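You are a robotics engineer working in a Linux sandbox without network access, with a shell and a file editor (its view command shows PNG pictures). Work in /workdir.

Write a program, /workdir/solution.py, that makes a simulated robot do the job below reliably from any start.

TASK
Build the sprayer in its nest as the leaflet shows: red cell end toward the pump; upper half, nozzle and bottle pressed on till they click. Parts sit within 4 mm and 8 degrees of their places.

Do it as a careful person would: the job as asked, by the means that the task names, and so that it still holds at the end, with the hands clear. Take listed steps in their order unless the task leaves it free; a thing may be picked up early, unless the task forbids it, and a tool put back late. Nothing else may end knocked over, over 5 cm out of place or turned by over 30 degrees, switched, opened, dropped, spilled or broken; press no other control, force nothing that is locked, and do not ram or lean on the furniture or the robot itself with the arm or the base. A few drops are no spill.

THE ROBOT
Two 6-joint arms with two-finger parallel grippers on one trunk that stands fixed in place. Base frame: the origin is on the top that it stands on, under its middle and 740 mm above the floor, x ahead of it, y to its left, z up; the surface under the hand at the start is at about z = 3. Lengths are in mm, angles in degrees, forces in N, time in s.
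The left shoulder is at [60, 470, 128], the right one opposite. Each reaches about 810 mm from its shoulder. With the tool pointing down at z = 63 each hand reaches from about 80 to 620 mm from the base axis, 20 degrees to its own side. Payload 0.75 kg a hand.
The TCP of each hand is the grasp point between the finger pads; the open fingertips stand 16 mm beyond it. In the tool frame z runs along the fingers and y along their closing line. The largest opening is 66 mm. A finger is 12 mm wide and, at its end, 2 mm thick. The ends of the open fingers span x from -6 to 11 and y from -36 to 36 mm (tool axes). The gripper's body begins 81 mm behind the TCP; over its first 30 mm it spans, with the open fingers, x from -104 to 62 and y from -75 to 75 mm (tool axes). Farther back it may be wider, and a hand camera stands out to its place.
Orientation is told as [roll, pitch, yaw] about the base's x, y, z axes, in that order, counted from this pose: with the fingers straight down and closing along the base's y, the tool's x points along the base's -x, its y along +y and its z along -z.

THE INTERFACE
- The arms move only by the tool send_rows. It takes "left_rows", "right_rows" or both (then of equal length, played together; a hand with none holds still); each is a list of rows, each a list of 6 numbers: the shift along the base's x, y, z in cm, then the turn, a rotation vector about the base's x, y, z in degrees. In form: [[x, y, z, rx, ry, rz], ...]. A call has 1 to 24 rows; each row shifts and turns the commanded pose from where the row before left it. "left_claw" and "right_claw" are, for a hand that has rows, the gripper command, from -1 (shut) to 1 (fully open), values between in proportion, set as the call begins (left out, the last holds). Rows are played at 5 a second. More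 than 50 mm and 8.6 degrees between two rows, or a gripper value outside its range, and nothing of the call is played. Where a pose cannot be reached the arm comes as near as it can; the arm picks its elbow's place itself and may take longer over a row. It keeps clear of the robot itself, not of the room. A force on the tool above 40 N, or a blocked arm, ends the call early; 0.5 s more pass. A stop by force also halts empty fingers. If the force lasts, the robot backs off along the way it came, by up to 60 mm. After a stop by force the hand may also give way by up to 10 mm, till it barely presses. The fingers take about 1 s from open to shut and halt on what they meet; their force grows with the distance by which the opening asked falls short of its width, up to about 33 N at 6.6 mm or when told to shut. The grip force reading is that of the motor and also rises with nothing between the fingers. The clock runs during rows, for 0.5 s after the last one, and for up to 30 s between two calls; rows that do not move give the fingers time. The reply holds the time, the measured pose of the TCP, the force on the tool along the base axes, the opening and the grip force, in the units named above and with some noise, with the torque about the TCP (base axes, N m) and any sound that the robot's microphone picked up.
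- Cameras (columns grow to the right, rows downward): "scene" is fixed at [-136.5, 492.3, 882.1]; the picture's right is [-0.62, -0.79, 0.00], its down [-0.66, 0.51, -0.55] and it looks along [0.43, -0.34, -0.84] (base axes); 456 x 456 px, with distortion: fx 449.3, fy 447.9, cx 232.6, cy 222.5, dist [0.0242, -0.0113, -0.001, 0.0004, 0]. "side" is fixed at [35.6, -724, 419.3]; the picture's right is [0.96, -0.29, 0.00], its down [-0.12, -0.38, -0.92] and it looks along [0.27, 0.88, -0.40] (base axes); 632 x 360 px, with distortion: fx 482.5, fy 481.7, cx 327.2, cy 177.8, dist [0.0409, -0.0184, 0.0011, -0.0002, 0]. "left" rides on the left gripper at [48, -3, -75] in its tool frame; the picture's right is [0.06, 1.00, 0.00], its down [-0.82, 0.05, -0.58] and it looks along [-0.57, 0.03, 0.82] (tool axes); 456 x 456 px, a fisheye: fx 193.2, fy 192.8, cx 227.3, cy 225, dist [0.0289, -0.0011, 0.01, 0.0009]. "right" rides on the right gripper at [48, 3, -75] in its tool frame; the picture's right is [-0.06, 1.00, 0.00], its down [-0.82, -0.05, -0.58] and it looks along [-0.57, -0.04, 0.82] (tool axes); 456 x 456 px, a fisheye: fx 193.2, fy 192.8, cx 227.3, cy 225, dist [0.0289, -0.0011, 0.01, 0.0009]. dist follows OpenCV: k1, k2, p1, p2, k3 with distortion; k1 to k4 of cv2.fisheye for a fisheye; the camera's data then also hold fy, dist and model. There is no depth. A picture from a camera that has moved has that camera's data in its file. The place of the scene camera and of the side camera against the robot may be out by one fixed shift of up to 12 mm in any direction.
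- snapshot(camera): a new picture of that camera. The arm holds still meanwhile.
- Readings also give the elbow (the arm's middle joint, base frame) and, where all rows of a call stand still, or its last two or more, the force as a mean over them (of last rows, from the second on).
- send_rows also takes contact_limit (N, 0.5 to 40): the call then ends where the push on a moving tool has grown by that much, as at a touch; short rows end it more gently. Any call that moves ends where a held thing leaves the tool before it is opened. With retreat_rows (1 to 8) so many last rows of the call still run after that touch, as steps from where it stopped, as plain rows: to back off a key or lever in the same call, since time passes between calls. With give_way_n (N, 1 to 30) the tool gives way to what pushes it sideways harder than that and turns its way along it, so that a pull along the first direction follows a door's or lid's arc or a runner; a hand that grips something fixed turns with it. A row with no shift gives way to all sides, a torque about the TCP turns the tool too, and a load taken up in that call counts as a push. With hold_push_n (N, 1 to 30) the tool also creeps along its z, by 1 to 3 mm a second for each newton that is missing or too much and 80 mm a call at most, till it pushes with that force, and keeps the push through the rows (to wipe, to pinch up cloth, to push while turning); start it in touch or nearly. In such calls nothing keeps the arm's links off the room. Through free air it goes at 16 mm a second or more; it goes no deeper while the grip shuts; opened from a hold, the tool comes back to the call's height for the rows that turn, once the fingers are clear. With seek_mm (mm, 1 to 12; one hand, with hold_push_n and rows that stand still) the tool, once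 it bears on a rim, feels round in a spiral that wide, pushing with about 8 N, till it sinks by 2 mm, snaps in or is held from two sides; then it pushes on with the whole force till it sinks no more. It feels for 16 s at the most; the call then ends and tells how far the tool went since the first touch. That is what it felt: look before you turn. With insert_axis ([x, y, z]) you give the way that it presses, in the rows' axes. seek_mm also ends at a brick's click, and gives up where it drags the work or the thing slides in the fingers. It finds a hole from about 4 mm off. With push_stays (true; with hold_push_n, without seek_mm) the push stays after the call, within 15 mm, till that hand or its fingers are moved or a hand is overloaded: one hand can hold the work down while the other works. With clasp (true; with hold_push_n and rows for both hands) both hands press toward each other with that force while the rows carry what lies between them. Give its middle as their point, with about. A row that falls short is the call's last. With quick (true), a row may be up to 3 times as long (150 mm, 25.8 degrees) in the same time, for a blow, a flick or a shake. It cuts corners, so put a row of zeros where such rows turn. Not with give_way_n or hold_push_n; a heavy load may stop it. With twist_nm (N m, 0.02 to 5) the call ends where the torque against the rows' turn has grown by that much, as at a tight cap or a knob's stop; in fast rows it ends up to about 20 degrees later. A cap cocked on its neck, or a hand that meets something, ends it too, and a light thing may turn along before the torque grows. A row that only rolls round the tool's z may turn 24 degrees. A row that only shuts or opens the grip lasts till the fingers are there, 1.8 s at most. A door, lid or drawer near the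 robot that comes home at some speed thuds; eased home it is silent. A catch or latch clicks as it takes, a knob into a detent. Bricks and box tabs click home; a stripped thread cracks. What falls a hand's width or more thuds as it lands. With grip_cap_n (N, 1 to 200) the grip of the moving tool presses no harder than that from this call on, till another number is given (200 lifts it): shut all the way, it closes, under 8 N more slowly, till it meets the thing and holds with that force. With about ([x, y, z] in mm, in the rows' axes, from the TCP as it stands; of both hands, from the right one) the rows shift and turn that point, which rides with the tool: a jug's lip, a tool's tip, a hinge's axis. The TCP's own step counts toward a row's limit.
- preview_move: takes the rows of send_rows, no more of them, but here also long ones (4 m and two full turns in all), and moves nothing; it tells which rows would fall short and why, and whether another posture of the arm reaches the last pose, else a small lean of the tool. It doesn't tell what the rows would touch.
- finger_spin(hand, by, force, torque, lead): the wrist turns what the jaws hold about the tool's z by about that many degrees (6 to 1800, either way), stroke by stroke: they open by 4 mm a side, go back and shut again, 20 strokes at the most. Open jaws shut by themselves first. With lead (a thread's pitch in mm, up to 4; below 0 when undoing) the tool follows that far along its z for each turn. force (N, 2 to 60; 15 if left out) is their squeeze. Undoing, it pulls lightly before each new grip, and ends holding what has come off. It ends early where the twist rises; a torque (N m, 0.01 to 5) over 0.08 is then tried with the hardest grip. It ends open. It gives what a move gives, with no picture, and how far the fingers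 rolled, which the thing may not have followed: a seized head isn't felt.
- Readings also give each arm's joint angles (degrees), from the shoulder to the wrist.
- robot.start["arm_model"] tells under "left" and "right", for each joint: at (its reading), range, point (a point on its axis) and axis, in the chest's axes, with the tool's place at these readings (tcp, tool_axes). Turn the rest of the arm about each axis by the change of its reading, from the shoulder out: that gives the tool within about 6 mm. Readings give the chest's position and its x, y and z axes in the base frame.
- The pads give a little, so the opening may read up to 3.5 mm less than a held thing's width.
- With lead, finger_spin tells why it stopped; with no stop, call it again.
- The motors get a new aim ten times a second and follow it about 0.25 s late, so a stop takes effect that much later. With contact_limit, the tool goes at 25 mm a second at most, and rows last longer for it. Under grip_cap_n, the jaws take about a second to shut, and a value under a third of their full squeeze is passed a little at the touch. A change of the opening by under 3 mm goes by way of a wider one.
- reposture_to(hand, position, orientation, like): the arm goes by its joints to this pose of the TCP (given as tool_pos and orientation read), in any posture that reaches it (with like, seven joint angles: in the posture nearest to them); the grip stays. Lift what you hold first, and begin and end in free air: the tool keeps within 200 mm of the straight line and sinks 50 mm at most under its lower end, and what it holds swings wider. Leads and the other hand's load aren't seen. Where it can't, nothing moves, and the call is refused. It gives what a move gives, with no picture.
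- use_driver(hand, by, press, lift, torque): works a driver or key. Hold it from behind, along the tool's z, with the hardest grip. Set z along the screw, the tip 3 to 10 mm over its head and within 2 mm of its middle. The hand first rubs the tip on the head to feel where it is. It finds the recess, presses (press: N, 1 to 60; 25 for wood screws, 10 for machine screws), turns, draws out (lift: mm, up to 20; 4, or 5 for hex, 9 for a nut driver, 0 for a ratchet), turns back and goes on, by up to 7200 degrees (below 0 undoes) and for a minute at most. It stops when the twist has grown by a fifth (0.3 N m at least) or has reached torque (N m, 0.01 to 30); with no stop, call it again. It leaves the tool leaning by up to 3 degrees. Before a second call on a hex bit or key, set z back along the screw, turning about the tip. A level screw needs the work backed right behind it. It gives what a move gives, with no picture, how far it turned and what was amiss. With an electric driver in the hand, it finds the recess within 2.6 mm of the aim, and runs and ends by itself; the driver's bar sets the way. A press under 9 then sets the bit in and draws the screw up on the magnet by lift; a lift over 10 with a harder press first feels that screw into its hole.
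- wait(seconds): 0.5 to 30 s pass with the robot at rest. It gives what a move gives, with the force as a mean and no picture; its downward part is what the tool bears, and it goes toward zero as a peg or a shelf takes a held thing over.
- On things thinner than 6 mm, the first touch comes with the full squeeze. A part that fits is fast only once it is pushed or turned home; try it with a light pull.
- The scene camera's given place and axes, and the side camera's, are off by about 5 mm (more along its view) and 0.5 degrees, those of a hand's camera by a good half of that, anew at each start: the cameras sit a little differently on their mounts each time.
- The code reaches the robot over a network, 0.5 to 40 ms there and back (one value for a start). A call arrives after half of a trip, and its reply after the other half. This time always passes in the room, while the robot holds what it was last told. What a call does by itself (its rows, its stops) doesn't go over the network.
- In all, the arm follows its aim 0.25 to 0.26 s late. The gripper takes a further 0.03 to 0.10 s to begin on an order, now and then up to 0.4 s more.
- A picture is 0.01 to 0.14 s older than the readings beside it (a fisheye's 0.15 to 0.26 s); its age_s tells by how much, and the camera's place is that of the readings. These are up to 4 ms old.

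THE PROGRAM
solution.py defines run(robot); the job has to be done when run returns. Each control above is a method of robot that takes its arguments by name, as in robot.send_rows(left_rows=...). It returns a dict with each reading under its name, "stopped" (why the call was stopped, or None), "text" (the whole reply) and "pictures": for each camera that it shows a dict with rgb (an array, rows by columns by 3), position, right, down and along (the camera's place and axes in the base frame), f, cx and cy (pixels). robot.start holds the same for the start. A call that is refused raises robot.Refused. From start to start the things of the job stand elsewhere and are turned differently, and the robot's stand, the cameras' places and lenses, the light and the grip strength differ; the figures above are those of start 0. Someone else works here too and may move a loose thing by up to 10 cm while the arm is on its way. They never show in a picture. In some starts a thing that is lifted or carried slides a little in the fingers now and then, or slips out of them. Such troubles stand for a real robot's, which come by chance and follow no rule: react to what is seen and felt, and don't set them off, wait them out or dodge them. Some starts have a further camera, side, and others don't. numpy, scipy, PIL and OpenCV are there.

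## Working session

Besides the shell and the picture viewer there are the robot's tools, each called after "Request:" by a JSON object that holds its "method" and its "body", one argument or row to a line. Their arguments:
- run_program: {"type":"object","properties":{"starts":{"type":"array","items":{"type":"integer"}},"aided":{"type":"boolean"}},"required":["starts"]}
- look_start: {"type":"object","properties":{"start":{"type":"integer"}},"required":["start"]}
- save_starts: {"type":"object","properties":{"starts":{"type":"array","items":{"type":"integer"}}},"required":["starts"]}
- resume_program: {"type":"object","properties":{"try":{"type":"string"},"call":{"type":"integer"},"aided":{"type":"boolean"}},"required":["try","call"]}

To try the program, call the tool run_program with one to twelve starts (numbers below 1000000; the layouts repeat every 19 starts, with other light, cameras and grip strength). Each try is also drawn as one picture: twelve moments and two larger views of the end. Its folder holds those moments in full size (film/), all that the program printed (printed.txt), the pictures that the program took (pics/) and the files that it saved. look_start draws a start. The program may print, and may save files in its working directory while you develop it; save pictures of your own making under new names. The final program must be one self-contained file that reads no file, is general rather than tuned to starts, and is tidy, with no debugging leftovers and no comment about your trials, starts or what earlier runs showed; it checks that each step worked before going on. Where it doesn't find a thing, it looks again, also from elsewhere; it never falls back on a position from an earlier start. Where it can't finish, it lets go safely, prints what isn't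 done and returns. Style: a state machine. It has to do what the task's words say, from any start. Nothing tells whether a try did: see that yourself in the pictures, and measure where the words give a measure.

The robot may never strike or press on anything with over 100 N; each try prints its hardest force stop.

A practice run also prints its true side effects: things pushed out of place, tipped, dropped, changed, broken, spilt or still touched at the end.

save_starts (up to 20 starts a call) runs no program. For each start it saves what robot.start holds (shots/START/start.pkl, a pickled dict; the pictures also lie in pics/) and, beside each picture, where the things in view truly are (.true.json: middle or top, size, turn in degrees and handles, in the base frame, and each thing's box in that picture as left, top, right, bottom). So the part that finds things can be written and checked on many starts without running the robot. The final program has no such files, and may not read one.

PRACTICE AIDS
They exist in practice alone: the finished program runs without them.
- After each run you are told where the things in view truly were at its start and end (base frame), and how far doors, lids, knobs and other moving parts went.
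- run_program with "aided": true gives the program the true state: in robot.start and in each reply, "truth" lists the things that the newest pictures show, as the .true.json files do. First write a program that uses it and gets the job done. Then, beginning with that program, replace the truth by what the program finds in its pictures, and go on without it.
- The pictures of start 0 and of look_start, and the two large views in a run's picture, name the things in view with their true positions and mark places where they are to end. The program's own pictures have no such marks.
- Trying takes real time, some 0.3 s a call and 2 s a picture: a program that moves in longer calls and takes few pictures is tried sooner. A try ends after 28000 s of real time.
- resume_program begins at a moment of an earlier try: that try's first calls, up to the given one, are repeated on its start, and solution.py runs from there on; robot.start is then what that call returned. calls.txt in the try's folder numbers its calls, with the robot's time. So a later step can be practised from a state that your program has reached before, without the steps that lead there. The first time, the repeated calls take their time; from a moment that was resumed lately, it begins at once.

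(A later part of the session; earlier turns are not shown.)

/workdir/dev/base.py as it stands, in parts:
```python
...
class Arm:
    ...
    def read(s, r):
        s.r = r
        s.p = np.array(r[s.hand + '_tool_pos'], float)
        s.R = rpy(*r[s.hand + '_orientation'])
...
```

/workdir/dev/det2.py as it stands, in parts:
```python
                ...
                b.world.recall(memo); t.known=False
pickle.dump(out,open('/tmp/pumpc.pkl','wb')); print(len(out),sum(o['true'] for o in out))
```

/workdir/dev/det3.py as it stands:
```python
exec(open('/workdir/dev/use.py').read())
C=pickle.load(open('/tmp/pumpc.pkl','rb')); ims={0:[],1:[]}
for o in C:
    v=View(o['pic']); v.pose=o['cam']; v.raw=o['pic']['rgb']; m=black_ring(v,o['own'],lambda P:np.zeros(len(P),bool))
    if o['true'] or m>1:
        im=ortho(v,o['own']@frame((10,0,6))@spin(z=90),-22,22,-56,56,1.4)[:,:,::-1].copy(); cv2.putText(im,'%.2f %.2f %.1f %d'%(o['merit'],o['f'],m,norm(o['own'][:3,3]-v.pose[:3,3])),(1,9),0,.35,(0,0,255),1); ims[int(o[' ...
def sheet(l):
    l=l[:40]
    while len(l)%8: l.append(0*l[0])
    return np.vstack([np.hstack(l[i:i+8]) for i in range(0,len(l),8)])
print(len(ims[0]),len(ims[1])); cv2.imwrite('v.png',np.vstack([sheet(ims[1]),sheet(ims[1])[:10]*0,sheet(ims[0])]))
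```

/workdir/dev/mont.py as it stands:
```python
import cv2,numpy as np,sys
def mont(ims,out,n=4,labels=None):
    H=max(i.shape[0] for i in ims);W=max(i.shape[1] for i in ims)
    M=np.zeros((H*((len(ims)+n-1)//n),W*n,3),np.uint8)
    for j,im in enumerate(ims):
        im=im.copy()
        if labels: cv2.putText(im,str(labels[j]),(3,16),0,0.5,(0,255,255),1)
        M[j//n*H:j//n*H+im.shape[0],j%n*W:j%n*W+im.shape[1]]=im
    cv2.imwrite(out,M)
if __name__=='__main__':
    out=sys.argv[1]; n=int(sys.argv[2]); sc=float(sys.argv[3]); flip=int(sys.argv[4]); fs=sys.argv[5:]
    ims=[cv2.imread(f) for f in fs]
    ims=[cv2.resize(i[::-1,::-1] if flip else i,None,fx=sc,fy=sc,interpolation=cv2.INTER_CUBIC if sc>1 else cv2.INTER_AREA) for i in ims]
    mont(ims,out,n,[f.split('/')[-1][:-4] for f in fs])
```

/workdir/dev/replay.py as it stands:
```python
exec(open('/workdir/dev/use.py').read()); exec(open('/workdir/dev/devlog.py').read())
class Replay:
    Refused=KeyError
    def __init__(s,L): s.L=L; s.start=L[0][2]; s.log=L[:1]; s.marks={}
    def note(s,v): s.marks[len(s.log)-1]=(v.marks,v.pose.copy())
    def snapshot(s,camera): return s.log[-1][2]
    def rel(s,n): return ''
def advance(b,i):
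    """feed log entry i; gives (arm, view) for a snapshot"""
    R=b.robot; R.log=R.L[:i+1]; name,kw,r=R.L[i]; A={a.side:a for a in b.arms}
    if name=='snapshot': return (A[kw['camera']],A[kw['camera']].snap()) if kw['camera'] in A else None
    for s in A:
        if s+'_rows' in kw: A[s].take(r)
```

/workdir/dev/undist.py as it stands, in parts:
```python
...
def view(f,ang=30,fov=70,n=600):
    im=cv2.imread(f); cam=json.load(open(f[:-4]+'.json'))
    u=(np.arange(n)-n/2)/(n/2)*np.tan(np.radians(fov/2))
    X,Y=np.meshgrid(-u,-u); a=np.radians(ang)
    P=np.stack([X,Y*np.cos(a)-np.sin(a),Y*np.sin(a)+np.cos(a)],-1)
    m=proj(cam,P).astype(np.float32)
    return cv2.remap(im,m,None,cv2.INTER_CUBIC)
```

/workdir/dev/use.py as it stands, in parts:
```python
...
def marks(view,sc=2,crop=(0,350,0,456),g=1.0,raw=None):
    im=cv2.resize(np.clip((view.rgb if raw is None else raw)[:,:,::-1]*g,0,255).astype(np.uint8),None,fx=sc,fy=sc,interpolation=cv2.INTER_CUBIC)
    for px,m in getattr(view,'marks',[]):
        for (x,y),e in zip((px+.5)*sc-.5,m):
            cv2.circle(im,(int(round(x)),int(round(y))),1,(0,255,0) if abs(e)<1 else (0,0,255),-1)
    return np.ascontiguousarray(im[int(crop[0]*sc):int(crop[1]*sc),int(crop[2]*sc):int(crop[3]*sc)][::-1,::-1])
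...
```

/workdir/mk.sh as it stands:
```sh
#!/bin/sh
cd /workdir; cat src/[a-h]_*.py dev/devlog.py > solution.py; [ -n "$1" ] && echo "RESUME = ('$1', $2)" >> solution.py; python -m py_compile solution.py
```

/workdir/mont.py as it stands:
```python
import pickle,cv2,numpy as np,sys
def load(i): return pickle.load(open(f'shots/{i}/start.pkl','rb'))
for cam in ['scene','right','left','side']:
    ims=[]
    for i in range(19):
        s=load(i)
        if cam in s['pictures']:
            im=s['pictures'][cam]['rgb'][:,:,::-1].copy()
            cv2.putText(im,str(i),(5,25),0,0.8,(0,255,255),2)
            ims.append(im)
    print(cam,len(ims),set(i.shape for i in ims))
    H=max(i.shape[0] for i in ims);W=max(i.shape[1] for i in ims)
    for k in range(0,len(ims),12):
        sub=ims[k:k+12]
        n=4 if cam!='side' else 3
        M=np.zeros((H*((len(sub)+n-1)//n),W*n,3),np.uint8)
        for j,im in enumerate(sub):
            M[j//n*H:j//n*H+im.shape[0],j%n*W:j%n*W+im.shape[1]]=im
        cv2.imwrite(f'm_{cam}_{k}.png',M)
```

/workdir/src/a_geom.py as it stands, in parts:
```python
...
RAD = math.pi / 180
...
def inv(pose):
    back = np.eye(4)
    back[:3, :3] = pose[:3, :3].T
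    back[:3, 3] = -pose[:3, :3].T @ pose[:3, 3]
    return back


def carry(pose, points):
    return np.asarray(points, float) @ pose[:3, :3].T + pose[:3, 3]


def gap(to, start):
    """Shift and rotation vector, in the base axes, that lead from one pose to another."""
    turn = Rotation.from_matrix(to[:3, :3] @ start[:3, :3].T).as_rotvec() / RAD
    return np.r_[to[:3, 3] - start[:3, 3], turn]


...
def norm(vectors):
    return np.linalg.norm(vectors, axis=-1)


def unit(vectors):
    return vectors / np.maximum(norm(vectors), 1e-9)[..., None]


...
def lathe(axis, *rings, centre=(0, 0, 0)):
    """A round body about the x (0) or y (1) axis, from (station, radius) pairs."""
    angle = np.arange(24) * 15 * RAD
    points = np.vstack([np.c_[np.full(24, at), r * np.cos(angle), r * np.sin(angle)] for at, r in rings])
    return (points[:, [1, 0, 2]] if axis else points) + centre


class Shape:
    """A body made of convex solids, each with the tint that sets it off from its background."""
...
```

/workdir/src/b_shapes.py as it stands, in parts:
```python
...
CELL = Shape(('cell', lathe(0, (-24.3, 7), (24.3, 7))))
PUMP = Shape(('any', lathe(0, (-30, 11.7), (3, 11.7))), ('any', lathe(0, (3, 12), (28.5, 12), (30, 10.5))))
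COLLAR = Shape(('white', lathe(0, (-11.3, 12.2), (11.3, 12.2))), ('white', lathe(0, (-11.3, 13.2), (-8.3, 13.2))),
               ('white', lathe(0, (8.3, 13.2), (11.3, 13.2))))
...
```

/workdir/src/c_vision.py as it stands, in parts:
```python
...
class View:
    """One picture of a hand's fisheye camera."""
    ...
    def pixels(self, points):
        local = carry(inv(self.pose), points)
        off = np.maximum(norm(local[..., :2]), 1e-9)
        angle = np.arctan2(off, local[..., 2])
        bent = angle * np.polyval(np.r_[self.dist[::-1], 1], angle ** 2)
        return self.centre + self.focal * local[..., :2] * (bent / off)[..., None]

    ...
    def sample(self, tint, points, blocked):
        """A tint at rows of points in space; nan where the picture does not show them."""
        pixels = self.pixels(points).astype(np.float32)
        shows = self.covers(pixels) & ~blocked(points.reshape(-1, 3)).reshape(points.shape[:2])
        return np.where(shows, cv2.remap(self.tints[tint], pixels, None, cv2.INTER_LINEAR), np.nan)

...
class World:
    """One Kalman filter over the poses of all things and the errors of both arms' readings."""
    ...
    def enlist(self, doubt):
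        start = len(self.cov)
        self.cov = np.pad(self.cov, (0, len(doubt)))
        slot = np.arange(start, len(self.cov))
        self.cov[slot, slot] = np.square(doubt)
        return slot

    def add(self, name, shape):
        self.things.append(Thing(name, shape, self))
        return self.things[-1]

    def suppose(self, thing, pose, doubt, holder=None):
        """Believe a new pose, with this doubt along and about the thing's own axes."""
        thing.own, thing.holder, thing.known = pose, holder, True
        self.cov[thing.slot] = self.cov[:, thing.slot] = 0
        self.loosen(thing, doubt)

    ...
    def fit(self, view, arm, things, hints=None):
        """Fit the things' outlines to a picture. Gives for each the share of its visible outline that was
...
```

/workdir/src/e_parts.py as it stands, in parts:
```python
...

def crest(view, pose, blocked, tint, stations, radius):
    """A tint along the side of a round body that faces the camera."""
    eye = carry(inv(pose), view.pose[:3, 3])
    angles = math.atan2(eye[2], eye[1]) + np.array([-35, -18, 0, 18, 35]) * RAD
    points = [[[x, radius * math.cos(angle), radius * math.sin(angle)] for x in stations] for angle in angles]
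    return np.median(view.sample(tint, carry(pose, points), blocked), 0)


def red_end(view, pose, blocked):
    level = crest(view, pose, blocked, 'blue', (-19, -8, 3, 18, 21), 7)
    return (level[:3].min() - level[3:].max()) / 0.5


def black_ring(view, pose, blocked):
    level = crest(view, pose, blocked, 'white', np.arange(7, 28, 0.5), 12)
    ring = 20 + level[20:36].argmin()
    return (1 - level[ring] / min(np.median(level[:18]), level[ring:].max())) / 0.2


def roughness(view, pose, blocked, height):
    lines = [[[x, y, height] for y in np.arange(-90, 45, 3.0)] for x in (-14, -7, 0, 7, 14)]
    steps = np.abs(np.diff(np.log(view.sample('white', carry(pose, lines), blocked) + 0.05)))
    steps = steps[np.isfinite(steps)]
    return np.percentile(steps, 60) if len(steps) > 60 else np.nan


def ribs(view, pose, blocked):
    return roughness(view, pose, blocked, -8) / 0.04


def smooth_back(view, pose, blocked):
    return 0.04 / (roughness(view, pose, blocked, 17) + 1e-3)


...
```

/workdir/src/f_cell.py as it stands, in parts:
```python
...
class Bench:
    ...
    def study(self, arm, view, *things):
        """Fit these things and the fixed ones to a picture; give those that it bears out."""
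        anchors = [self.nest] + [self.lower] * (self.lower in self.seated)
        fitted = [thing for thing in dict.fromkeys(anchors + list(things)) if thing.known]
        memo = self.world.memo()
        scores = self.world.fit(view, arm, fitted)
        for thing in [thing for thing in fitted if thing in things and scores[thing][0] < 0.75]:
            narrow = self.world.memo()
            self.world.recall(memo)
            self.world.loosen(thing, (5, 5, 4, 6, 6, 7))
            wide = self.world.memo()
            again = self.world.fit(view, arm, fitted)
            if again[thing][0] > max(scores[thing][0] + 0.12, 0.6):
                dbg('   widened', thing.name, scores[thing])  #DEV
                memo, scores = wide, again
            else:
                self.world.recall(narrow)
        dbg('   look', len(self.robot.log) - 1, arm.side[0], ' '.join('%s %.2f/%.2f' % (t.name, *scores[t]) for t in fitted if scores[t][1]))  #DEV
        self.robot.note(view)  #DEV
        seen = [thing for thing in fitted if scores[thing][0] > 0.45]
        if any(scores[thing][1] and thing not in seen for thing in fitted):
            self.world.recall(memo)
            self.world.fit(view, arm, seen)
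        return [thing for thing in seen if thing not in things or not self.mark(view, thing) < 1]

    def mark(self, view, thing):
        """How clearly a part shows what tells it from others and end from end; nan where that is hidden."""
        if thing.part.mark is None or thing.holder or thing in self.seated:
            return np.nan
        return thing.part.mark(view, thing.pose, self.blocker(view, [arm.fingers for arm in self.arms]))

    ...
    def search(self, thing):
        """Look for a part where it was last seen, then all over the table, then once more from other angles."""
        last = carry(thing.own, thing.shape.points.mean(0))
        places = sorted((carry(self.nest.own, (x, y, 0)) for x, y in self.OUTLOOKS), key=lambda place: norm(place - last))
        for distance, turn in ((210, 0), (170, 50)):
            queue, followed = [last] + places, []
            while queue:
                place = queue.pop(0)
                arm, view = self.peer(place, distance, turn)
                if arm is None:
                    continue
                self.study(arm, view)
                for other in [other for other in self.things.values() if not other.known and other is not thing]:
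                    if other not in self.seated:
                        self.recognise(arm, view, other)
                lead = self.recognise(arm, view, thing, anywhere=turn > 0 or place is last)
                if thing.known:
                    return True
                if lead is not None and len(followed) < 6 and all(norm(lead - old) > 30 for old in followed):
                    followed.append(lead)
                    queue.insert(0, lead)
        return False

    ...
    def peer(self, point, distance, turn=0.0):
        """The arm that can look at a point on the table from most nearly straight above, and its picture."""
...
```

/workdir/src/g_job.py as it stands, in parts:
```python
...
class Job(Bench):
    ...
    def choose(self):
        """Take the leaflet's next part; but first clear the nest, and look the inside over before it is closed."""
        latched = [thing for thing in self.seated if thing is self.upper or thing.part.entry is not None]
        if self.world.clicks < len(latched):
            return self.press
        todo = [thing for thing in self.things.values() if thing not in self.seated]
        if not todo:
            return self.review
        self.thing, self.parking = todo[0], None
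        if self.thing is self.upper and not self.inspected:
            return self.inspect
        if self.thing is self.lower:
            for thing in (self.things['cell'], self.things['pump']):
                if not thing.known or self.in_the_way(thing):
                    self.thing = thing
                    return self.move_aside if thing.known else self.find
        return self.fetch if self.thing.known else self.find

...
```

View /workdir/v.png

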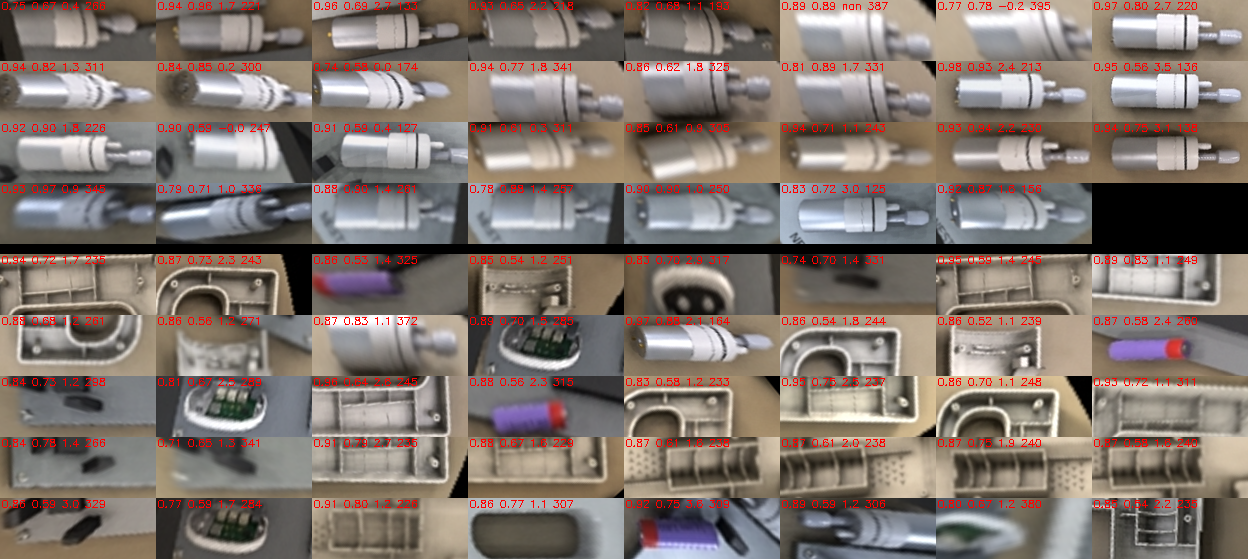

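```bash
cd /workdir; cat > dev/det4.py <<'E'
exec(open('/workdir/dev/use.py').read())
C=[o for o in pickle.load(open('/tmp/pumpc.pkl','rb')) if o['true']]; ims=[]
C.sort(key=lambda o:norm(o['own'][:3,3]-o['cam'][:3,3]))
class A:
    slot=None
    def __init__(s,w,cam): s.slot=w.enlist(np.zeros(12)); s.cam=cam; s.mount=np.eye(4); w.arms.append(s)
    def pose(s): return s.cam
    def error_map(s): return np.zeros((6,12))
    def state(s): return 0
    def restore(s,a,b): pass
for o in C[:12]:
    v=View(o['pic']); v.raw=o['pic']['rgb']; w=World(); a=A(w,o['cam']); t=w.add('pump',PUMP); t.freedom[3]=0; w.suppose(t,o['own'],(3,3,3,3,3,3)); sc=w.fit(v,a,[t])[t]
    c=v.pixels(t.own[:3,3]); r=193*48/norm(t.own[:3,3]-v.pose[:3,3]); k=150/r
    M=np.array([[k,0,150-k*c[0]],[0,k,150-k*c[1]]]); im=cv2.warpAffine(v.raw[:,:,::-1].copy(),M,(300,300),flags=cv2.INTER_CUBIC)
    for px,m in v.marks:
        for p,e in zip(px@M[:,:2].T+M[:,2],m): cv2.circle(im,(int(round(p[0])),int(round(p[1]))),1,(0,255,0) if abs(e)<1 else (0,0,255),-1)
    cv2.putText(im,'%.2f %s'%(sc[0],(gap(t.own,o['own'])+o['e'])[:3].round()),(2,12),0,.45,(0,255,255),1); ims.append(im)
cv2.imwrite('v.png',np.vstack([np.hstack(ims[i:i+4]) for i in (0,4,8)]))
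E
python dev/det4.py
```

```text
(no output)
```

View /workdir/v.png

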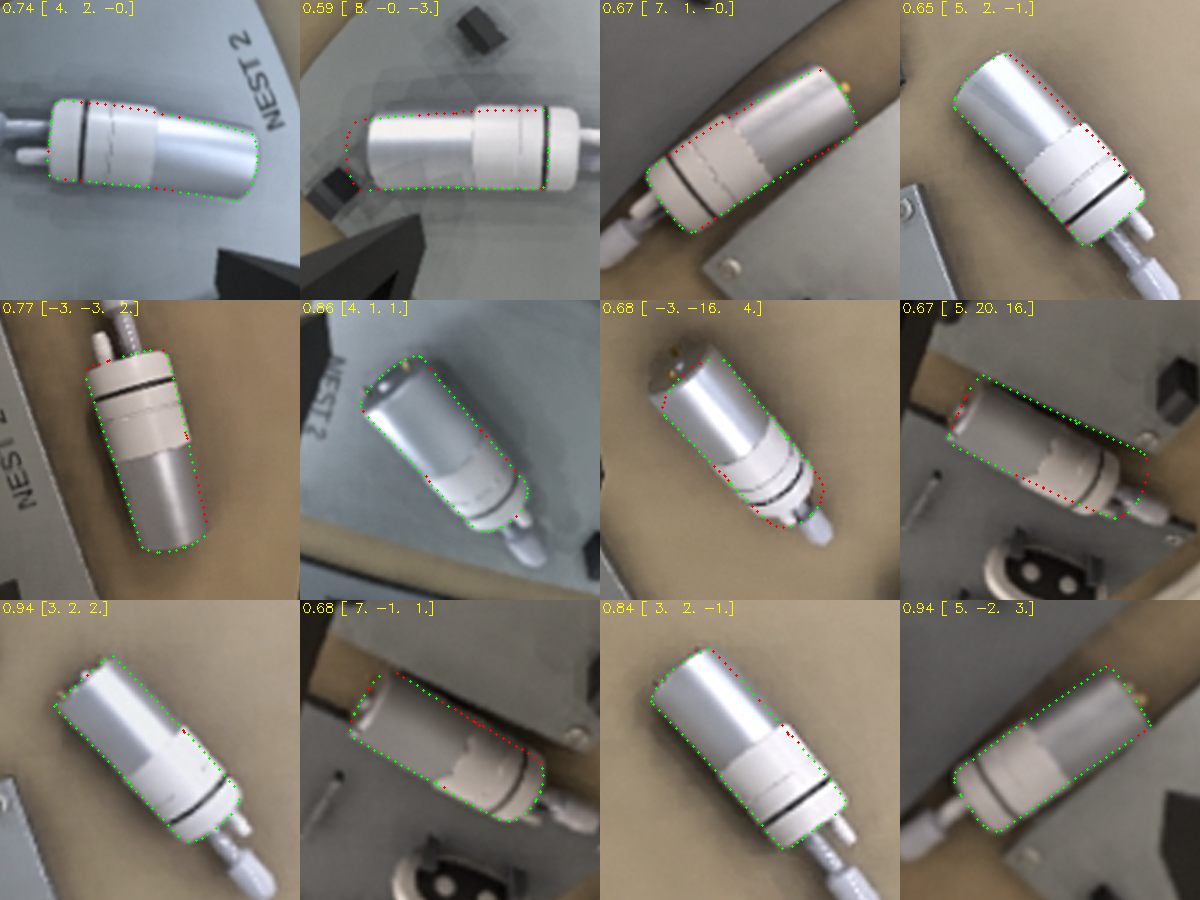

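```bash
cd /workdir; cat > dev/det5.py <<'E'
exec(open('/workdir/dev/det4.py').read().split('for o in C[:12]')[0])
def mk(p):
    rm,rh,j,x0,x1,ring,ch=p
    return Shape(('any',lathe(0,(x0,rm-0.8),(x0+1,rm),(j,rm))),('white',lathe(0,(j,rh),(x1-ch,rh),(x1,rh-ch))),('dark',lathe(0,(ring-1,rh+.1),(ring+1,rh+.1))))
use=[C[i] for i in (0,2,3,4,5,8,10,11)]; V=[View(o['pic']) for o in use]
def cost(p,show=False):
    S=mk(p); tot=0
    for o,v in zip(use,V):
        w=World(); a=A(w,o['cam']); t=w.add('pump',S); t.freedom[3]=0; own=o['own'].copy(); own[2,3]-=o['e'][2]; w.suppose(t,own,(2,2,.7,1,.7,2)); sc=w.fit(v,a,[t])[t]
        m=np.nan_to_num(v.marks[0][1],nan=9); tot+=np.mean(np.exp(-(m/0.6)**2))
        if show: print(np.round(sc,2),end=' ')
    return tot/len(use)
p=np.array([11.5,12.3,1,-30,30,21,1.5]); best=cost(p); print(best)
for it in range(3):
    for k,st in enumerate([.2,.2,1,.5,.5,.5,.5]):
        for sg in (1,-1):
            while True:
                q=p.copy(); q[k]+=sg*st; c=cost(q)
                if c>best: best,p=c,q
                else: break
    print(p,best)
cost(p,True)
E
python dev/det5.py
```

```text
0.5675418901346923
[ 12.3  12.7   1.  -30.   29.5  21.    1. ] 0.69652497948982
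[ 12.3  12.5   1.  -30.   29.5  21.    1. ] 0.7000952936010472
[ 12.3  12.5   1.  -30.   29.5  21.    1. ] 0.7000952936010472
[0.82 1.  ] [0.68 1.  ] [0.92 1.  ] [0.89 1.  ] [0.86 1.  ] [0.93 1.  ] [0.96 1.  ] [0.92 1.  ] 
```

```bash
cd /workdir; python - <<'E'
s=open('src/b_shapes.py').read()
a=s.index("PUMP = Shape("); b=s.index("COLLAR = ")
s=s[:a]+"""PUMP = Shape(('any', lathe(0, (-30, 11.4), (-29, 12.2), (1, 12.2))), ('white', lathe(0, (1, 12.5), (28.5, 12.5), (29.5, 11.5))),
             ('dark', lathe(0, (20, 12.6), (22, 12.6))))
"""+s[b:]
open('src/b_shapes.py','w').write(s)
s=open('src/e_parts.py').read()
a=s.index("def black_ring("); b=s.index("def roughness")
s=s[:a]+'''def black_ring(view, pose, blocked):
    """A narrow dark ring on an even white head, behind an even motor."""
    x = np.arange(-24, 28, 0.5)
    level = crest(view, pose, blocked, 'white', x, 12.5)
    motor, head, ring, cap = level[x < -4], level[(x > 5) & (x < 18)], level[abs(x - 21) < 2.5], level[x > 23]
    uneven = np.maximum(head.std() / head.mean(), (motor - np.linspace(motor[0], motor[-1], len(motor))).std() / motor.mean())
    return (1 - ring.min() / np.minimum(head.mean(), cap.max())) / (0.12 + 3 * uneven)


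'''+s[b:]
s=s.replace("-8) / 0.04","-8) / 0.022").replace("return 0.04 / (rough","return 0.022 / (rough")
open('src/e_parts.py','w').write(s)
E
python dev/det2.py; sed -i "s/if o\['true'\] or m>1:/if o['true'] or m>0.7:/" dev/det3.py; python dev/det3.py
```

```text
303 43
26 43
```

View /workdir/v.png

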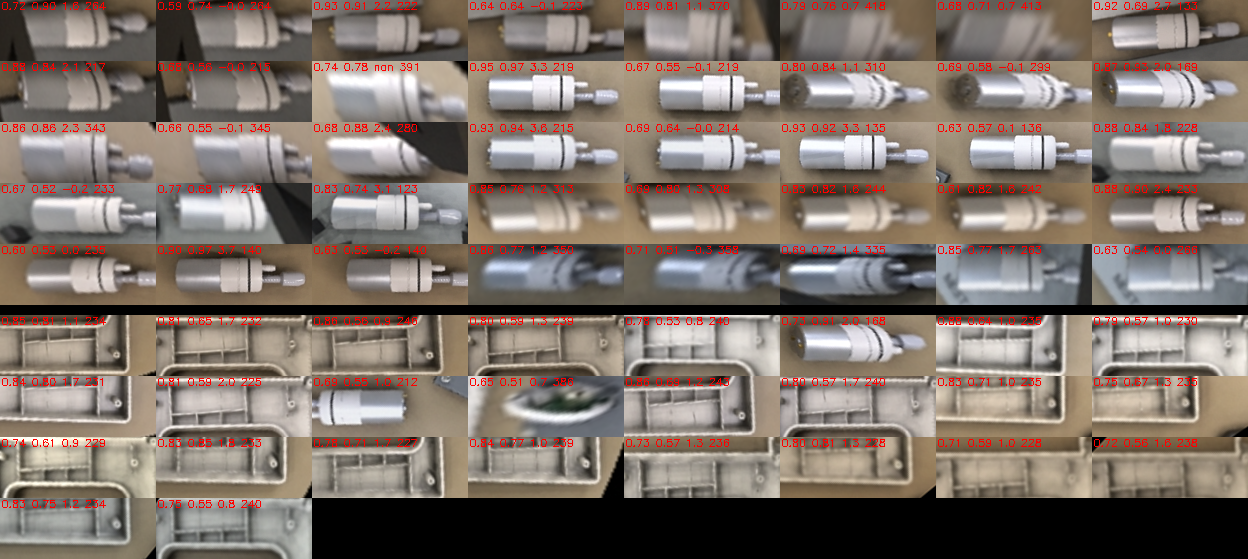

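```bash
cd /workdir; cat > dev/det6.py <<'E'
exec(open('/workdir/dev/use.py').read())
C=pickle.load(open('/tmp/pumpc.pkl','rb')); nb=lambda P:np.zeros(len(P),bool); R={0:[],1:[]}
for o in C:
    v=View(o['pic']); v.pose=o['cam']; m=black_ring(v,o['own'],nb)
    if m>0.9 and o['f']>0.6:
        x=np.arange(5,18.); head=crest(v,o['own'],nb,'white',x,12.5).mean()
        eye=carry(inv(o['own']),v.pose[:3,3]); side=unit(np.cross(eye,[1,0,0]))
        fl=v.sample('white',carry(o['own'],[[np.array([xx,0,0])+s*side for xx in x] for s in (-17.5,-16,-14.5,14.5,16,17.5)]),nb).mean(1)
        R[int(o['true'])].append(round(float(head/fl.mean()),2))
print(sorted(R[1])); print(sorted(R[0]))
E
python dev/det6.py
```

```text
[1.48, 1.56, 1.72, 1.75, 1.76, 1.9, 1.91, 1.94, 1.95, 1.98, 2.08, 2.2, 2.24, 2.28, 2.32, 2.52, 2.53, 2.55, 2.56, 2.57, 2.61, 2.66, 2.71, 2.89, 2.92, 3.09, 3.16]
[1.05, 1.51, 1.55, 1.55, 1.63, 2.1, nan, 1.72, nan, 1.49, 1.65, 1.66, 2.55]
```

```bash
cd /workdir; python - <<'E'
s=open('src/e_parts.py').read()
a=s.index("def crest("); b=s.index("def roughness")
s=s[:a]+'''def crest(view, pose, blocked, tint, stations, radius):
    """A tint along some lines on the side of a round body that faces the camera."""
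    eye = carry(inv(pose), view.pose[:3, 3])
    angles = math.atan2(eye[2], eye[1]) + np.arange(-42, 43, 14) * RAD
    points = [[[x, radius * math.cos(angle), radius * math.sin(angle)] for x in stations] for angle in angles]
    return view.sample(tint, carry(pose, points), blocked)


def red_end(view, pose, blocked):
    level = np.median(crest(view, pose, blocked, 'blue', (-19, -8, 3, 18, 21), 7), 0)
    return (level[:3].min() - level[3:].max()) / 0.5


def black_ring(view, pose, blocked):
    """A narrow dark ring on an even white head, behind an even motor."""
    x = np.arange(-24, 28, 0.5)
    level = np.log(crest(view, pose, blocked, 'white', x, 12.5) + 0.05)
    motor, head, ring, cap = [level[:, among] for among in (x < -4, (x > 5) & (x < 17), abs(x - 21) < 2.5, x > 23)]
    uneven = np.abs(motor[:, 8:] + motor[:, :-8] - 2 * motor[:, 4:-4]).max() + head.std(1).max()
    return np.median(np.minimum(head.mean(1), cap.max(1)) - ring.min(1)) / (0.08 + 1.5 * uneven)


'''+s[b:]
open('src/e_parts.py','w').write(s)
E
cat > dev/det6.py <<'E'
exec(open('/workdir/dev/use.py').read())
C=pickle.load(open('/tmp/pumpc.pkl','rb')); nb=lambda P:np.zeros(len(P),bool); R={0:[],1:[]}
for o in C:
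    v=View(o['pic']); v.pose=o['cam']; m=black_ring(v,o['own'],nb)
    if m>0.5 and o['f']>0.6: R[int(o['true'])].append((round(float(m),1),int(norm(o['own'][:3,3]-v.pose[:3,3]))))
print(sorted(R[1])); print(sorted(R[0]))
E
python dev/det6.py
```

```text
[(0.8, 350), (0.9, 335), (0.9, 413), (0.9, 418), (1.0, 264), (1.1, 308), (1.1, 370), (1.2, 313), (1.4, 242), (1.4, 244), (1.4, 310), (1.6, 254), (1.8, 263), (1.8, 280), (2.0, 249), (2.1, 158), (2.1, 343), (2.4, 222), (2.6, 217), (2.7, 228), (2.8, 123), (2.8, 169), (3.1, 233), (3.3, 133), (4.0, 215), (4.5, 140), (4.9, 124), (4.9, 219), (5.6, 135)]
[(0.5, 243), (0.6, 235), (0.6, 257), (1.1, 239), (1.2, 235), (1.3, 231), (1.5, 234), (1.6, 235), (1.7, 228), (1.8, 233), (2.8, 168)]
```

```bash
cd /workdir; python - <<'E'
s=open('src/e_parts.py').read()
s=s.replace("/ (0.08 + 1.5 * uneven)","/ (0.16 + 3 * uneven)")
open('src/e_parts.py','w').write(s)
s=open('src/f_cell.py').read()
s=s.replace("not self.mark(view, thing) < 1]","not self.mark(view, thing) < 0.3]")
s=s.replace('''            queue, followed = [last] + places, []
            while queue:
                place = queue.pop(0)
                arm, view = self.peer(place, distance, turn)
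''','''            queue, followed = [last] + places, []
            while queue:
                place = queue.pop(0)
                close = thing not in (self.lower, self.upper) and any(place is lead for lead in followed)
                arm, view = self.peer(place, 150 if close else distance, turn)
''').replace("((210, 0), (170, 50))","((220, 0), (190, 50))")
open('src/f_cell.py','w').write(s)
s=open('src/g_job.py').read()
s=s.replace("        if self.thing is self.lower:\n            for thing in","        if self.thing is self.lower and self.lower.known:\n            for thing in")
open('src/g_job.py','w').write(s)
E
./mk.sh
```

```text
(no output)
```

Request:
{"method": "run_program", "body": {
  "starts": [20,25],
  "aided": true
}}

```text
start 20: the program ran to its end; ended at 1336 s after 1241 calls; force stops 0; side effects: none; picture: runs/030_start20/film.png
truly, at the start (base frame, mm): lower housing half middle [142.0, 186.0, 8.0], turned -64.0 degrees; sprayer pump middle [96.0, -175.0, 12.0], turned 114.0 degrees; purple battery cell middle [303.0, -473.0, 7.0], turned -128.0 degrees; flanged bottle collar middle [230.0, -261.0, 20.0], turned -90.0 degrees; black-keyed switch panel middle [395.0, -225.0, 23.0], turned 0.0 degrees; muzzle plate middle [395.0, -301.0, 23.0], turned 0.0 degrees; upper housing half middle [470.0, 398.0, 10.0], turned 76.0 degrees; spray nozzle middle [334.0, -327.0, 15.0], turned 0.0 degrees; sprayer bottle middle [239.0, -322.0, 24.0], turned -90.0 degrees; sprayer leaflet middle [560.0, -91.0, 133.0], turned -92.0 degrees
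truly, at the end (base frame, mm): lower housing half middle [285.0, -19.0, 18.0], turned -90.0 degrees; sprayer pump middle [344.0, -22.0, 28.0], turned -90.0 degrees; purple battery cell middle [246.0, 63.0, 23.0], turned -88.0 degrees; flanged bottle collar middle [317.0, -77.0, 28.0], turned -90.0 degrees; black-keyed switch panel middle [344.0, 76.0, 28.0], turned 0.0 degrees; muzzle plate middle [344.0, -118.0, 28.0], turned 0.0 degrees; upper housing half middle [301.0, 247.0, 10.0], turned 178.0 degrees; spray nozzle middle [334.0, -327.0, 15.0], turned 0.0 degrees; sprayer bottle middle [239.0, -322.0, 24.0], turned -90.0 degrees; sprayer leaflet middle [560.0, -91.0, 133.0], turned -92.0 degrees
truly, parts that move: door lever turns from 0 (shut) to 40 (open) degrees: -0 at the start, -0 to -0 on the way, -0 at the end
Setback: the upper half does not go down into its seat
Setback: the upper half does not lie in the fingers as it should
Setback: the upper half does not lie in the fingers as it should
Setback: the upper half does not lie in the fingers as it should
Setback: the upper half does not go down into its seat
Setback: the upper half does not go down into its seat
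Setback: the upper half does not go down into its seat
Setback: the upper half does not go down into its seat
Setback: the upper half does not go down into its seat
Setback: the upper half does not go down into its seat
Setback: the upper half does not go down into its seat
Not done: upper half, nozzle, bottle

start 25: the program ran to its end; ended at 465 s after 391 calls; force stops 1, the hardest at 40 N; side effects: sg panel is still touched; picture: runs/030_start25/film.png
truly, at the start (base frame, mm): lower housing half middle [172.0, 238.0, 8.0], turned -101.0 degrees; sprayer pump middle [142.0, -83.0, 12.0], turned -90.0 degrees; purple battery cell middle [267.0, -75.0, 15.0], turned -67.0 degrees; flanged bottle collar middle [230.0, -261.0, 20.0], turned -90.0 degrees; black-keyed switch panel middle [395.0, -224.0, 23.0], turned 0.0 degrees; muzzle plate middle [395.0, -301.0, 23.0], turned 0.0 degrees; upper housing half middle [493.0, 312.0, 10.0], turned -157.0 degrees; spray nozzle middle [334.0, -327.0, 15.0], turned 0.0 degrees; sprayer bottle middle [239.0, -322.0, 24.0], turned -90.0 degrees; sprayer leaflet middle [577.0, -99.0, 133.0], turned -91.0 degrees
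truly, at the end (base frame, mm): lower housing half middle [284.0, -18.0, 18.0], turned -89.0 degrees; sprayer pump middle [343.0, -19.0, 28.0], turned -89.0 degrees; purple battery cell middle [243.0, 63.0, 23.0], turned -89.0 degrees; flanged bottle collar middle [317.0, -76.0, 28.0], turned -89.0 degrees; black-keyed switch panel middle [250.0, -22.0, 82.0], turned 3.0 degrees; muzzle plate middle [344.0, -116.0, 28.0], turned 1.0 degrees; upper housing half middle [493.0, 312.0, 10.0], turned -157.0 degrees; spray nozzle middle [334.0, -327.0, 15.0], turned 0.0 degrees; sprayer bottle middle [239.0, -322.0, 24.0], turned -90.0 degrees; sprayer leaflet middle [577.0, -99.0, 133.0], turned -91.0 degrees
Setback: the pump is not where it was
Setback: the right arm was stopped
Setback: the right arm was stopped
Setback: the right arm was stopped
Setback: the right arm was stopped
Setback: the switch panel does not lie in the fingers as it should
Setback: the switch panel does not lie in the fingers as it should
Setback: the switch panel does not lie in the fingers as it should
Setback: the switch panel does not lie in the fingers as it should
Setback: the switch panel does not lie in the fingers as it should
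Setback: the switch panel does not lie in the fingers as it should
Setback: the switch panel does not lie in the fingers as it should
Setback: the switch panel does not lie in the fingers as it should
Setback: the switch panel does not lie in the fingers as it should
Setback: the switch panel does not lie in the fingers as it should
Setback: the switch panel does not lie in the fingers as it should
Not done: switch panel, upper half, nozzle, bottle
Setback: row 1 steps farther than a row can; nothing moved
```

```bash
cd /workdir; grep -v -E "settle|guess" runs/030_start20/dbg.txt | cut -c1-150 | head -150
```

```text
STATE take_bearings nest call 0
   orient right 0.82 0.89 0.83 [285.76 -17.8 ]
   orient left 0.71 0.94 0.78 [286.25 -20.52]
STATE choose nest call 0
STATE find lower half call 0
   look 2 l nest 0.81/0.36
STATE choose lower half call 2
STATE find cell call 2
   look 5 r nest 0.99/0.60
   look 7 r nest 1.00/0.69
   look 9 r nest 1.00/0.38
   look 11 r nest 1.00/0.55
   look 14 l nest 0.81/0.73
   look 17 r nest 1.00/0.62
   look 20 l nest 0.93/0.19
   look 22 l nest 0.70/0.49
   look 24 l nest 0.73/0.64
   look 27 r nest 0.82/0.67
STATE choose cell call 27
STATE find pump call 27
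   look 29 r nest 0.99/0.67
   look 31 r nest 1.00/0.68
   look 34 l nest 0.80/0.15
   look 37 r nest 1.00/0.39
   look 39 r nest 1.00/0.56
   look 42 l nest 0.81/0.74
   look 45 r nest 1.00/0.64
   look 48 l nest 0.86/0.79
   look 50 l nest 0.85/0.18
   look 52 l nest 0.78/0.48
   look 54 l nest 0.78/0.68
   look 56 l nest 0.80/0.23
   look 59 r nest 0.80/0.69
   look 61 r nest 1.00/0.42
STATE choose pump call 61
STATE fetch lower half call 61
   plan lower half 0.2 left (-66, 74.29599999999999, -6.5) 9 lean 3
   look 64 l lower half 0.85/0.67
   look 66 l lower half 0.76/0.57
   gripped lower half 33.6 [ 0.8 -0.2  0.7 -0.4 -0.   0.1]
   look 72 l lower half 0.72/0.45
STATE lay lower half call 72
   look 74 l nest 0.92/0.15 lower half 0.71/0.44
   look 76 l nest 0.87/0.09 lower half 0.70/0.44
   touch 3.8 F 4.1 9.49 lag 1.4
   widened lower half (0.572463768115942, 0.4423076923076923)
   look 93 l nest 0.96/0.07 lower half 0.71/0.44
   offset lower half [-0.6 -0.1  5.6 -1.  -1.8  0.2] T [286, -21, 20] -90 1 [8, 33]
   look 95 l nest 0.98/0.14 lower half 0.69/0.44
   touch 3.6 F 1.4 9.39 lag 1.4
   look 113 l nest 0.93/0.08 lower half 0.63/0.44
   offset lower half [-0.1 -0.5  2.1 -0.7 -0.4 -0.2] T [285, -21, 19] -90 1 [8, 30]
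   look 115 l nest 1.00/0.15 lower half 0.67/0.44
   touch 6.3 F -2.2 9.66 lag 1.7
   look 135 l nest 0.93/0.08 lower half 0.65/0.46
   offset lower half [ 0.6 -0.1  0.9 -0.2 -0.2  0.2] T [284, -21, 18] -90 0 [8, 28]
STATE check lower half call 139
   look 140 l nest 0.89/0.28 lower half 0.87/0.70
   offset lower half [ 0.5 -0.5  1.2 -0.3  0.1  0.1] T [284, -21, 18] -90 0 [8, 28]
STATE choose lower half call 140
STATE fetch cell call 140
   plan cell 0.2 right (0, 0, 0) 9 lean 1
   look 143 r cell 0.98/1.00
   look 145 r cell 0.92/1.00
   gripped cell 13.4 [-1.9  0.7 -1.5  0.2 -0.1 -0. ]
   look 154 r cell 0.87/0.62
STATE lay cell call 154
   look 156 r nest 0.88/0.28 lower half 0.78/0.40 cell 0.90/0.64
   look 158 r nest 0.88/0.24 lower half 0.80/0.38 cell 0.89/0.62
STATE check cell call 166
   look 167 r nest 0.90/0.39 lower half 0.81/0.65 cell 0.95/1.00
   offset cell [-1.   0.7  1.3  0.  -0.1 -2.1] T [245, 60, 23] -92 0 [16, 30]
STATE choose cell call 167
STATE fetch pump call 167
   plan pump 0.2 right (0, 0, 0) 9 lean 1
   look 169 r nest 0.95/0.14 lower half 0.67/0.07 pump 0.91/1.00
   look 171 r pump 0.85/1.00
   gripped pump 23.0 [-0.2  0.1  0.4  0.3  0.4 -0. ]
   look 178 r lower half 0.73/0.08 pump 0.81/0.78
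STATE lay pump call 178
   widened pump (0.5972222222222222, 0.782608695652174)
   look 181 r nest 0.92/0.24 lower half 0.86/0.62 pump 0.73/0.78
   look 183 r nest 0.95/0.20 lower half 0.82/0.52 pump 0.64/0.78
STATE check pump call 190
   look 191 r nest 0.98/0.35 lower half 0.86/0.80 pump 0.78/1.00
   offset pump [-0.1  0.5 -0.5  0.  -0.9 -0.6] T [344, -23, 28] -90 0 [16, 40]
STATE choose pump call 191
STATE fetch collar call 191
   plan collar 0.1 right (0, 0, 7) 6 lean 0
   look 193 r nest 0.88/0.44 lower half 0.81/0.42 collar 0.99/1.00
   look 195 r nest 0.85/0.35 lower half 0.50/0.16 collar 0.97/1.00
   gripped collar 21.6 [-0.9 -0.7 -1.1  0.1 -0.1  0.1]
   look 202 r nest 0.86/0.36 lower half 0.91/0.26 collar 0.94/0.60
STATE lay collar call 202
   look 204 r nest 0.97/0.34 lower half 0.81/0.41 collar 0.65/0.59
   look 206 r nest 0.98/0.32 lower half 0.79/0.39 collar 0.74/0.59
   touch 2.0 F -2.0 7.61 lag 1.7
   look 214 r nest 0.97/0.32 lower half 0.85/0.38 collar 0.73/0.58
   offset collar [-1.   0.2  3.1  0.  -0.6 -0. ] T [316, -79, 31] -89 90 [17, 45]
   look 216 r nest 0.99/0.31 lower half 0.76/0.41 collar 0.69/0.59
   touch 3.5 F -0.8 7.49 lag 1.2
   look 224 r nest 0.98/0.32 lower half 0.84/0.39 collar 0.66/0.59
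   offset collar [-1.2 -0.   3.5 -0.   0.7  0. ] T [315, -79, 31] -89 88 [17, 46]
   look 226 r nest 1.00/0.32 lower half 0.85/0.40 collar 0.68/0.59
   touch 5.5 F -0.5 7.74 lag 1.4
   look 235 r nest 0.99/0.32 lower half 0.88/0.38 collar 0.69/0.52
   offset collar [ 0.2 -0.2 -0.1 -0.   0.3  0.1] T [316, -80, 28] -89 89 [13, 42]
STATE check collar call 239
   look 240 r nest 0.95/0.43 lower half 0.76/0.69 collar 0.86/0.94
   offset collar [-0.6 -0.3 -0.1 -0.  -0.4  0. ] T [316, -80, 28] -90 90 [14, 42]
STATE choose collar call 240
STATE fetch muzzle plate call 240
   plan muzzle plate 0.1 right (0, 0, 11) 7 lean 0
   look 242 r nest 1.00/0.29 lower half 0.57/0.13 muzzle plate 1.00/1.00
   look 244 r nest 1.00/0.22 muzzle plate 1.00/0.98
   gripped muzzle plate 4.5 [ 0.1 -0.3  0.2 -0.  -0.1 -0. ]
   look 251 r nest 1.00/0.25 muzzle plate 1.00/0.56
STATE lay muzzle plate call 251
   look 253 r nest 0.92/0.20 lower half 0.75/0.45 muzzle plate 1.00/0.55
   look 255 r nest 0.90/0.15 lower half 0.77/0.30 muzzle plate 1.00/0.55
   touch 5.6 F -2.8 6.45 lag 1.2
   look 266 r nest 0.88/0.16 lower half 0.80/0.27 muzzle plate 1.00/0.34
   offset muzzle plate [-0.2 -0.3  0.9 -0.3  0.6  0.2] T [342, -121, 28] 0 91 [10, 45]
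STATE check muzzle plate call 270
   look 271 r nest 0.90/0.35 lower half 0.81/0.58 muzzle plate 0.95/0.62
   offset muzzle plate [-0.3 -0.8 -0.   0.9  0.7  0.1] T [342, -121, 28] 0 91 [10, 45]
STATE choose muzzle plate call 271
STATE fetch switch panel call 271
   plan switch panel 2.9 right (0, 0, 11) 7 lean 20
   look 274 r nest 0.93/0.29 lower half 0.90/0.25 switch panel 1.00/1.00
   look 276 r nest 1.00/0.28 lower half 0.95/0.18 switch panel 1.00/1.00
   gripped switch panel 4.9 [ 0.7  0.5 -0.2  0.7 -0.5  0. ]
   look 284 r nest 0.96/0.28 lower half 0.56/0.08 switch panel 0.97/0.56
STATE lay switch panel call 284
   look 286 r nest 0.98/0.26 lower half 0.89/0.32 switch panel 0.80/0.55
   look 288 r nest 0.98/0.22 lower half 0.96/0.28 switch panel 0.97/0.56
   touch 6.4 F -1.5 10.14 lag 1.0
   look 299 r nest 0.96/0.21 lower half 0.79/0.34 switch panel 0.95/0.38
   offset switch panel [-0.2 -0.5 -0.3 -0.9  0.7 -0. ] T [343, 72, 28] -1 89 [11, 45]
STATE check switch panel call 303
   look 304 r nest 0.95/0.38 lower half 0.72/0.65 switch panel 0.93/1.00
   offset switch panel [-0.  -0.4 -0.9  0.1  0.5  0.1] T [344, 72, 28] -1 90 [11, 45]
STATE choose switch panel call 304
STATE inspect upper half call 304
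   look 306 r nest 0.97/0.42 lower half 0.86/0.82 cell 0.67/1.00 pump 0.95/1.00 collar 0.91/0.94 muzzle plate 0.97/0.50 switch panel 0.88/0.52
   offset cell [-0.7 -0.2  0.6 -0.  -0.2 -1.3] T [245, 61, 23] -93 0 [16, 30]
   offset pump [-0.3  0.7 -1.9  0.  -0.6  0. ] T [343, -23, 28] -91 0 [16, 40]
   offset collar [-0.2 -0.5 -1.1 -0.   0.2  0.1] T [315, -79, 28] -91 90 [14, 42]
   offset muzzle plate [ 0.6 -1.1 -1.8  0.6  1.   0.3] T [341, -120, 28] -1 90 [11, 45]
   offset switch panel [ 0.4 -0.5 -1.   0.1  0.3  0.1] T [344, 72, 28] -1 90 [11, 45]
```

```bash
cd /workdir; tail -n1 runs/030_start2?/dbg.txt; grep -v -E "guess" runs/030_start20/dbg.txt | sed -n '/STATE fetch upper/,$p' | cut -c1-130 | head -48;  grep -E "guess" runs/030_start20/dbg.txt | grep -E "pump" | sort -k4 -r | head -6
```

```text
==> runs/030_start20/dbg.txt <==
END calls 1242 real 1534 cpu 86

==> runs/030_start25/dbg.txt <==
END calls 391 real 381 cpu 22
STATE fetch upper half call 311
   plan upper half 0.1 left (-66, 74.29599999999999, 7) 9 lean 0
   look 313 l upper half 0.89/0.68
   look 315 l upper half 0.91/0.45
   settle 0 [ 0.3 -0.8  0.4  0.2 -0.4  0.4]
   settle 1 [0.4 0.5 0.1 0.1 0.2 0.2]
   gripped upper half 34.8 [ 0.8  0.1 -1.   0.1  0.5 -0.2]
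   look 321 l upper half 0.79/0.40
STATE lay upper half call 321
   look 324 l nest 0.74/0.12 lower half 0.70/0.10 upper half 0.64/0.36
   look 326 l nest 0.88/0.13 lower half 0.54/0.06 upper half 0.72/0.30
   settle 3 [ 0.3 -1.   1.4 -1.  -0.7 -0.1]
   settle 9 [ 0.   0.3 -0.8 -0.   0.5  0.2]
   touch 4.6 F 3.4 8.41 lag 1.4
   widened upper half (0.5575221238938053, 0.3373134328358209)
   look 345 l nest 0.92/0.11 lower half 0.00/0.06 upper half 0.75/0.33
   offset upper half [ 0.4 -1.3  5.1 -0.3 -2.  -0.4] T [285, -23, 41] -90 2 [28, 54]
   look 347 l nest 0.92/0.12 lower half 0.00/0.04 upper half 0.71/0.33
   settle 1 [-0.4 -1.  -0.7 -0.1  0.   0.3]
   settle 9 [ 0.6 -0.  -0.4 -0.2  0.3  0.1]
   touch 4.2 F -1.8 7.6 lag 1.3
   widened upper half (0.5897435897435898, 0.33815028901734107)
   look 364 l nest 0.89/0.11 lower half 0.21/0.10 upper half 0.80/0.28
   offset upper half [ 0.5 -1.3  5.  -0.4 -1.9 -0.2] T [284, -23, 41] -90 2 [28, 54]
   look 366 l nest 0.86/0.11 lower half 0.70/0.04 upper half 0.72/0.34
   settle 2 [ 0.3 -0.1 -1.9  0.1  0.4 -0.2]
   settle 9 [ 0.5  0.7  1.6 -0.1  0.5  0.4]
   touch 1.0 F -1.5 7.78 lag 1.7
   widened upper half (0.4205607476635514, 0.3128654970760234)
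   look 385 l nest 0.84/0.11 lower half 0.60/0.04 upper half 0.70/0.29
   offset upper half [ 0.5 -1.6  7.8 -1.5 -2.4 -0. ] T [284, -25, 43] -90 2 [28, 58]
   look 387 l nest 0.89/0.11 lower half 0.70/0.04 upper half 0.73/0.32
   settle 1 [-0.8  0.1 -2.3 -0.6  0.7  0.2]
   settle 8 [-0.3 -0.2  0.2 -0.  -0.  -0.1]
   touch 2.9 F 3.2 8.51 lag 1.6
   widened upper half (0.36082474226804123, 0.2819767441860465)
   look 402 l nest 0.85/0.10 lower half 0.64/0.05 upper half 0.75/0.31
   offset upper half [ 1.9 -0.7  7.  -1.1 -2.4 -0.1] T [285, -25, 42] -90 2 [28, 57]
   look 404 l nest 0.86/0.11 lower half 0.60/0.04 upper half 0.69/0.32
   settle 1 [-0.3 -0.7 -0.7 -0.7  0.1  0.3]
   settle 5 [-0.3 -0.1  0.6  0.2 -0.2 -0.1]
   touch 3.2 F 2.6 8.36 lag 1.5
   widened upper half (0.4036697247706422, 0.31871345029239767)
   look 416 l nest 0.88/0.10 lower half 0.75/0.03 upper half 0.76/0.31
   offset upper half [ 2.   0.4  6.1 -1.1 -2.   0.2] T [284, -24, 42] -90 2 [28, 56]
   look 418 l nest 0.85/0.11 lower half 0.88/0.04 upper half 0.62/0.30
   settle 1 [-0.2 -0.8 -0.1 -0.5  0.1  0.2]
   settle 2 [ 0.4 -0.2 -0.8  0.  -0.1 -0. ]
   guess 61 pump 0.93 [ 105. -189.   11.] 114 0.99/1.00 mark 2.2
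   guess 22 pump 0.86 [198. 227.  10.] -65 0.57/0.99 mark 0.1
   guess 22 pump 0.86 [197. 229.   9.] 114 0.42/1.00 mark 0.1
   guess 56 pump 0.86 [ 80. 231.  13.] 23 0.56/0.69 mark -0.0
   guess 56 pump 0.86 [ 79. 232.  11.] -153 0.53/0.55 mark 0.2
   guess 54 pump 0.85 [ 76. 241.  14.] 21 0.59/0.76 mark -0.0
```

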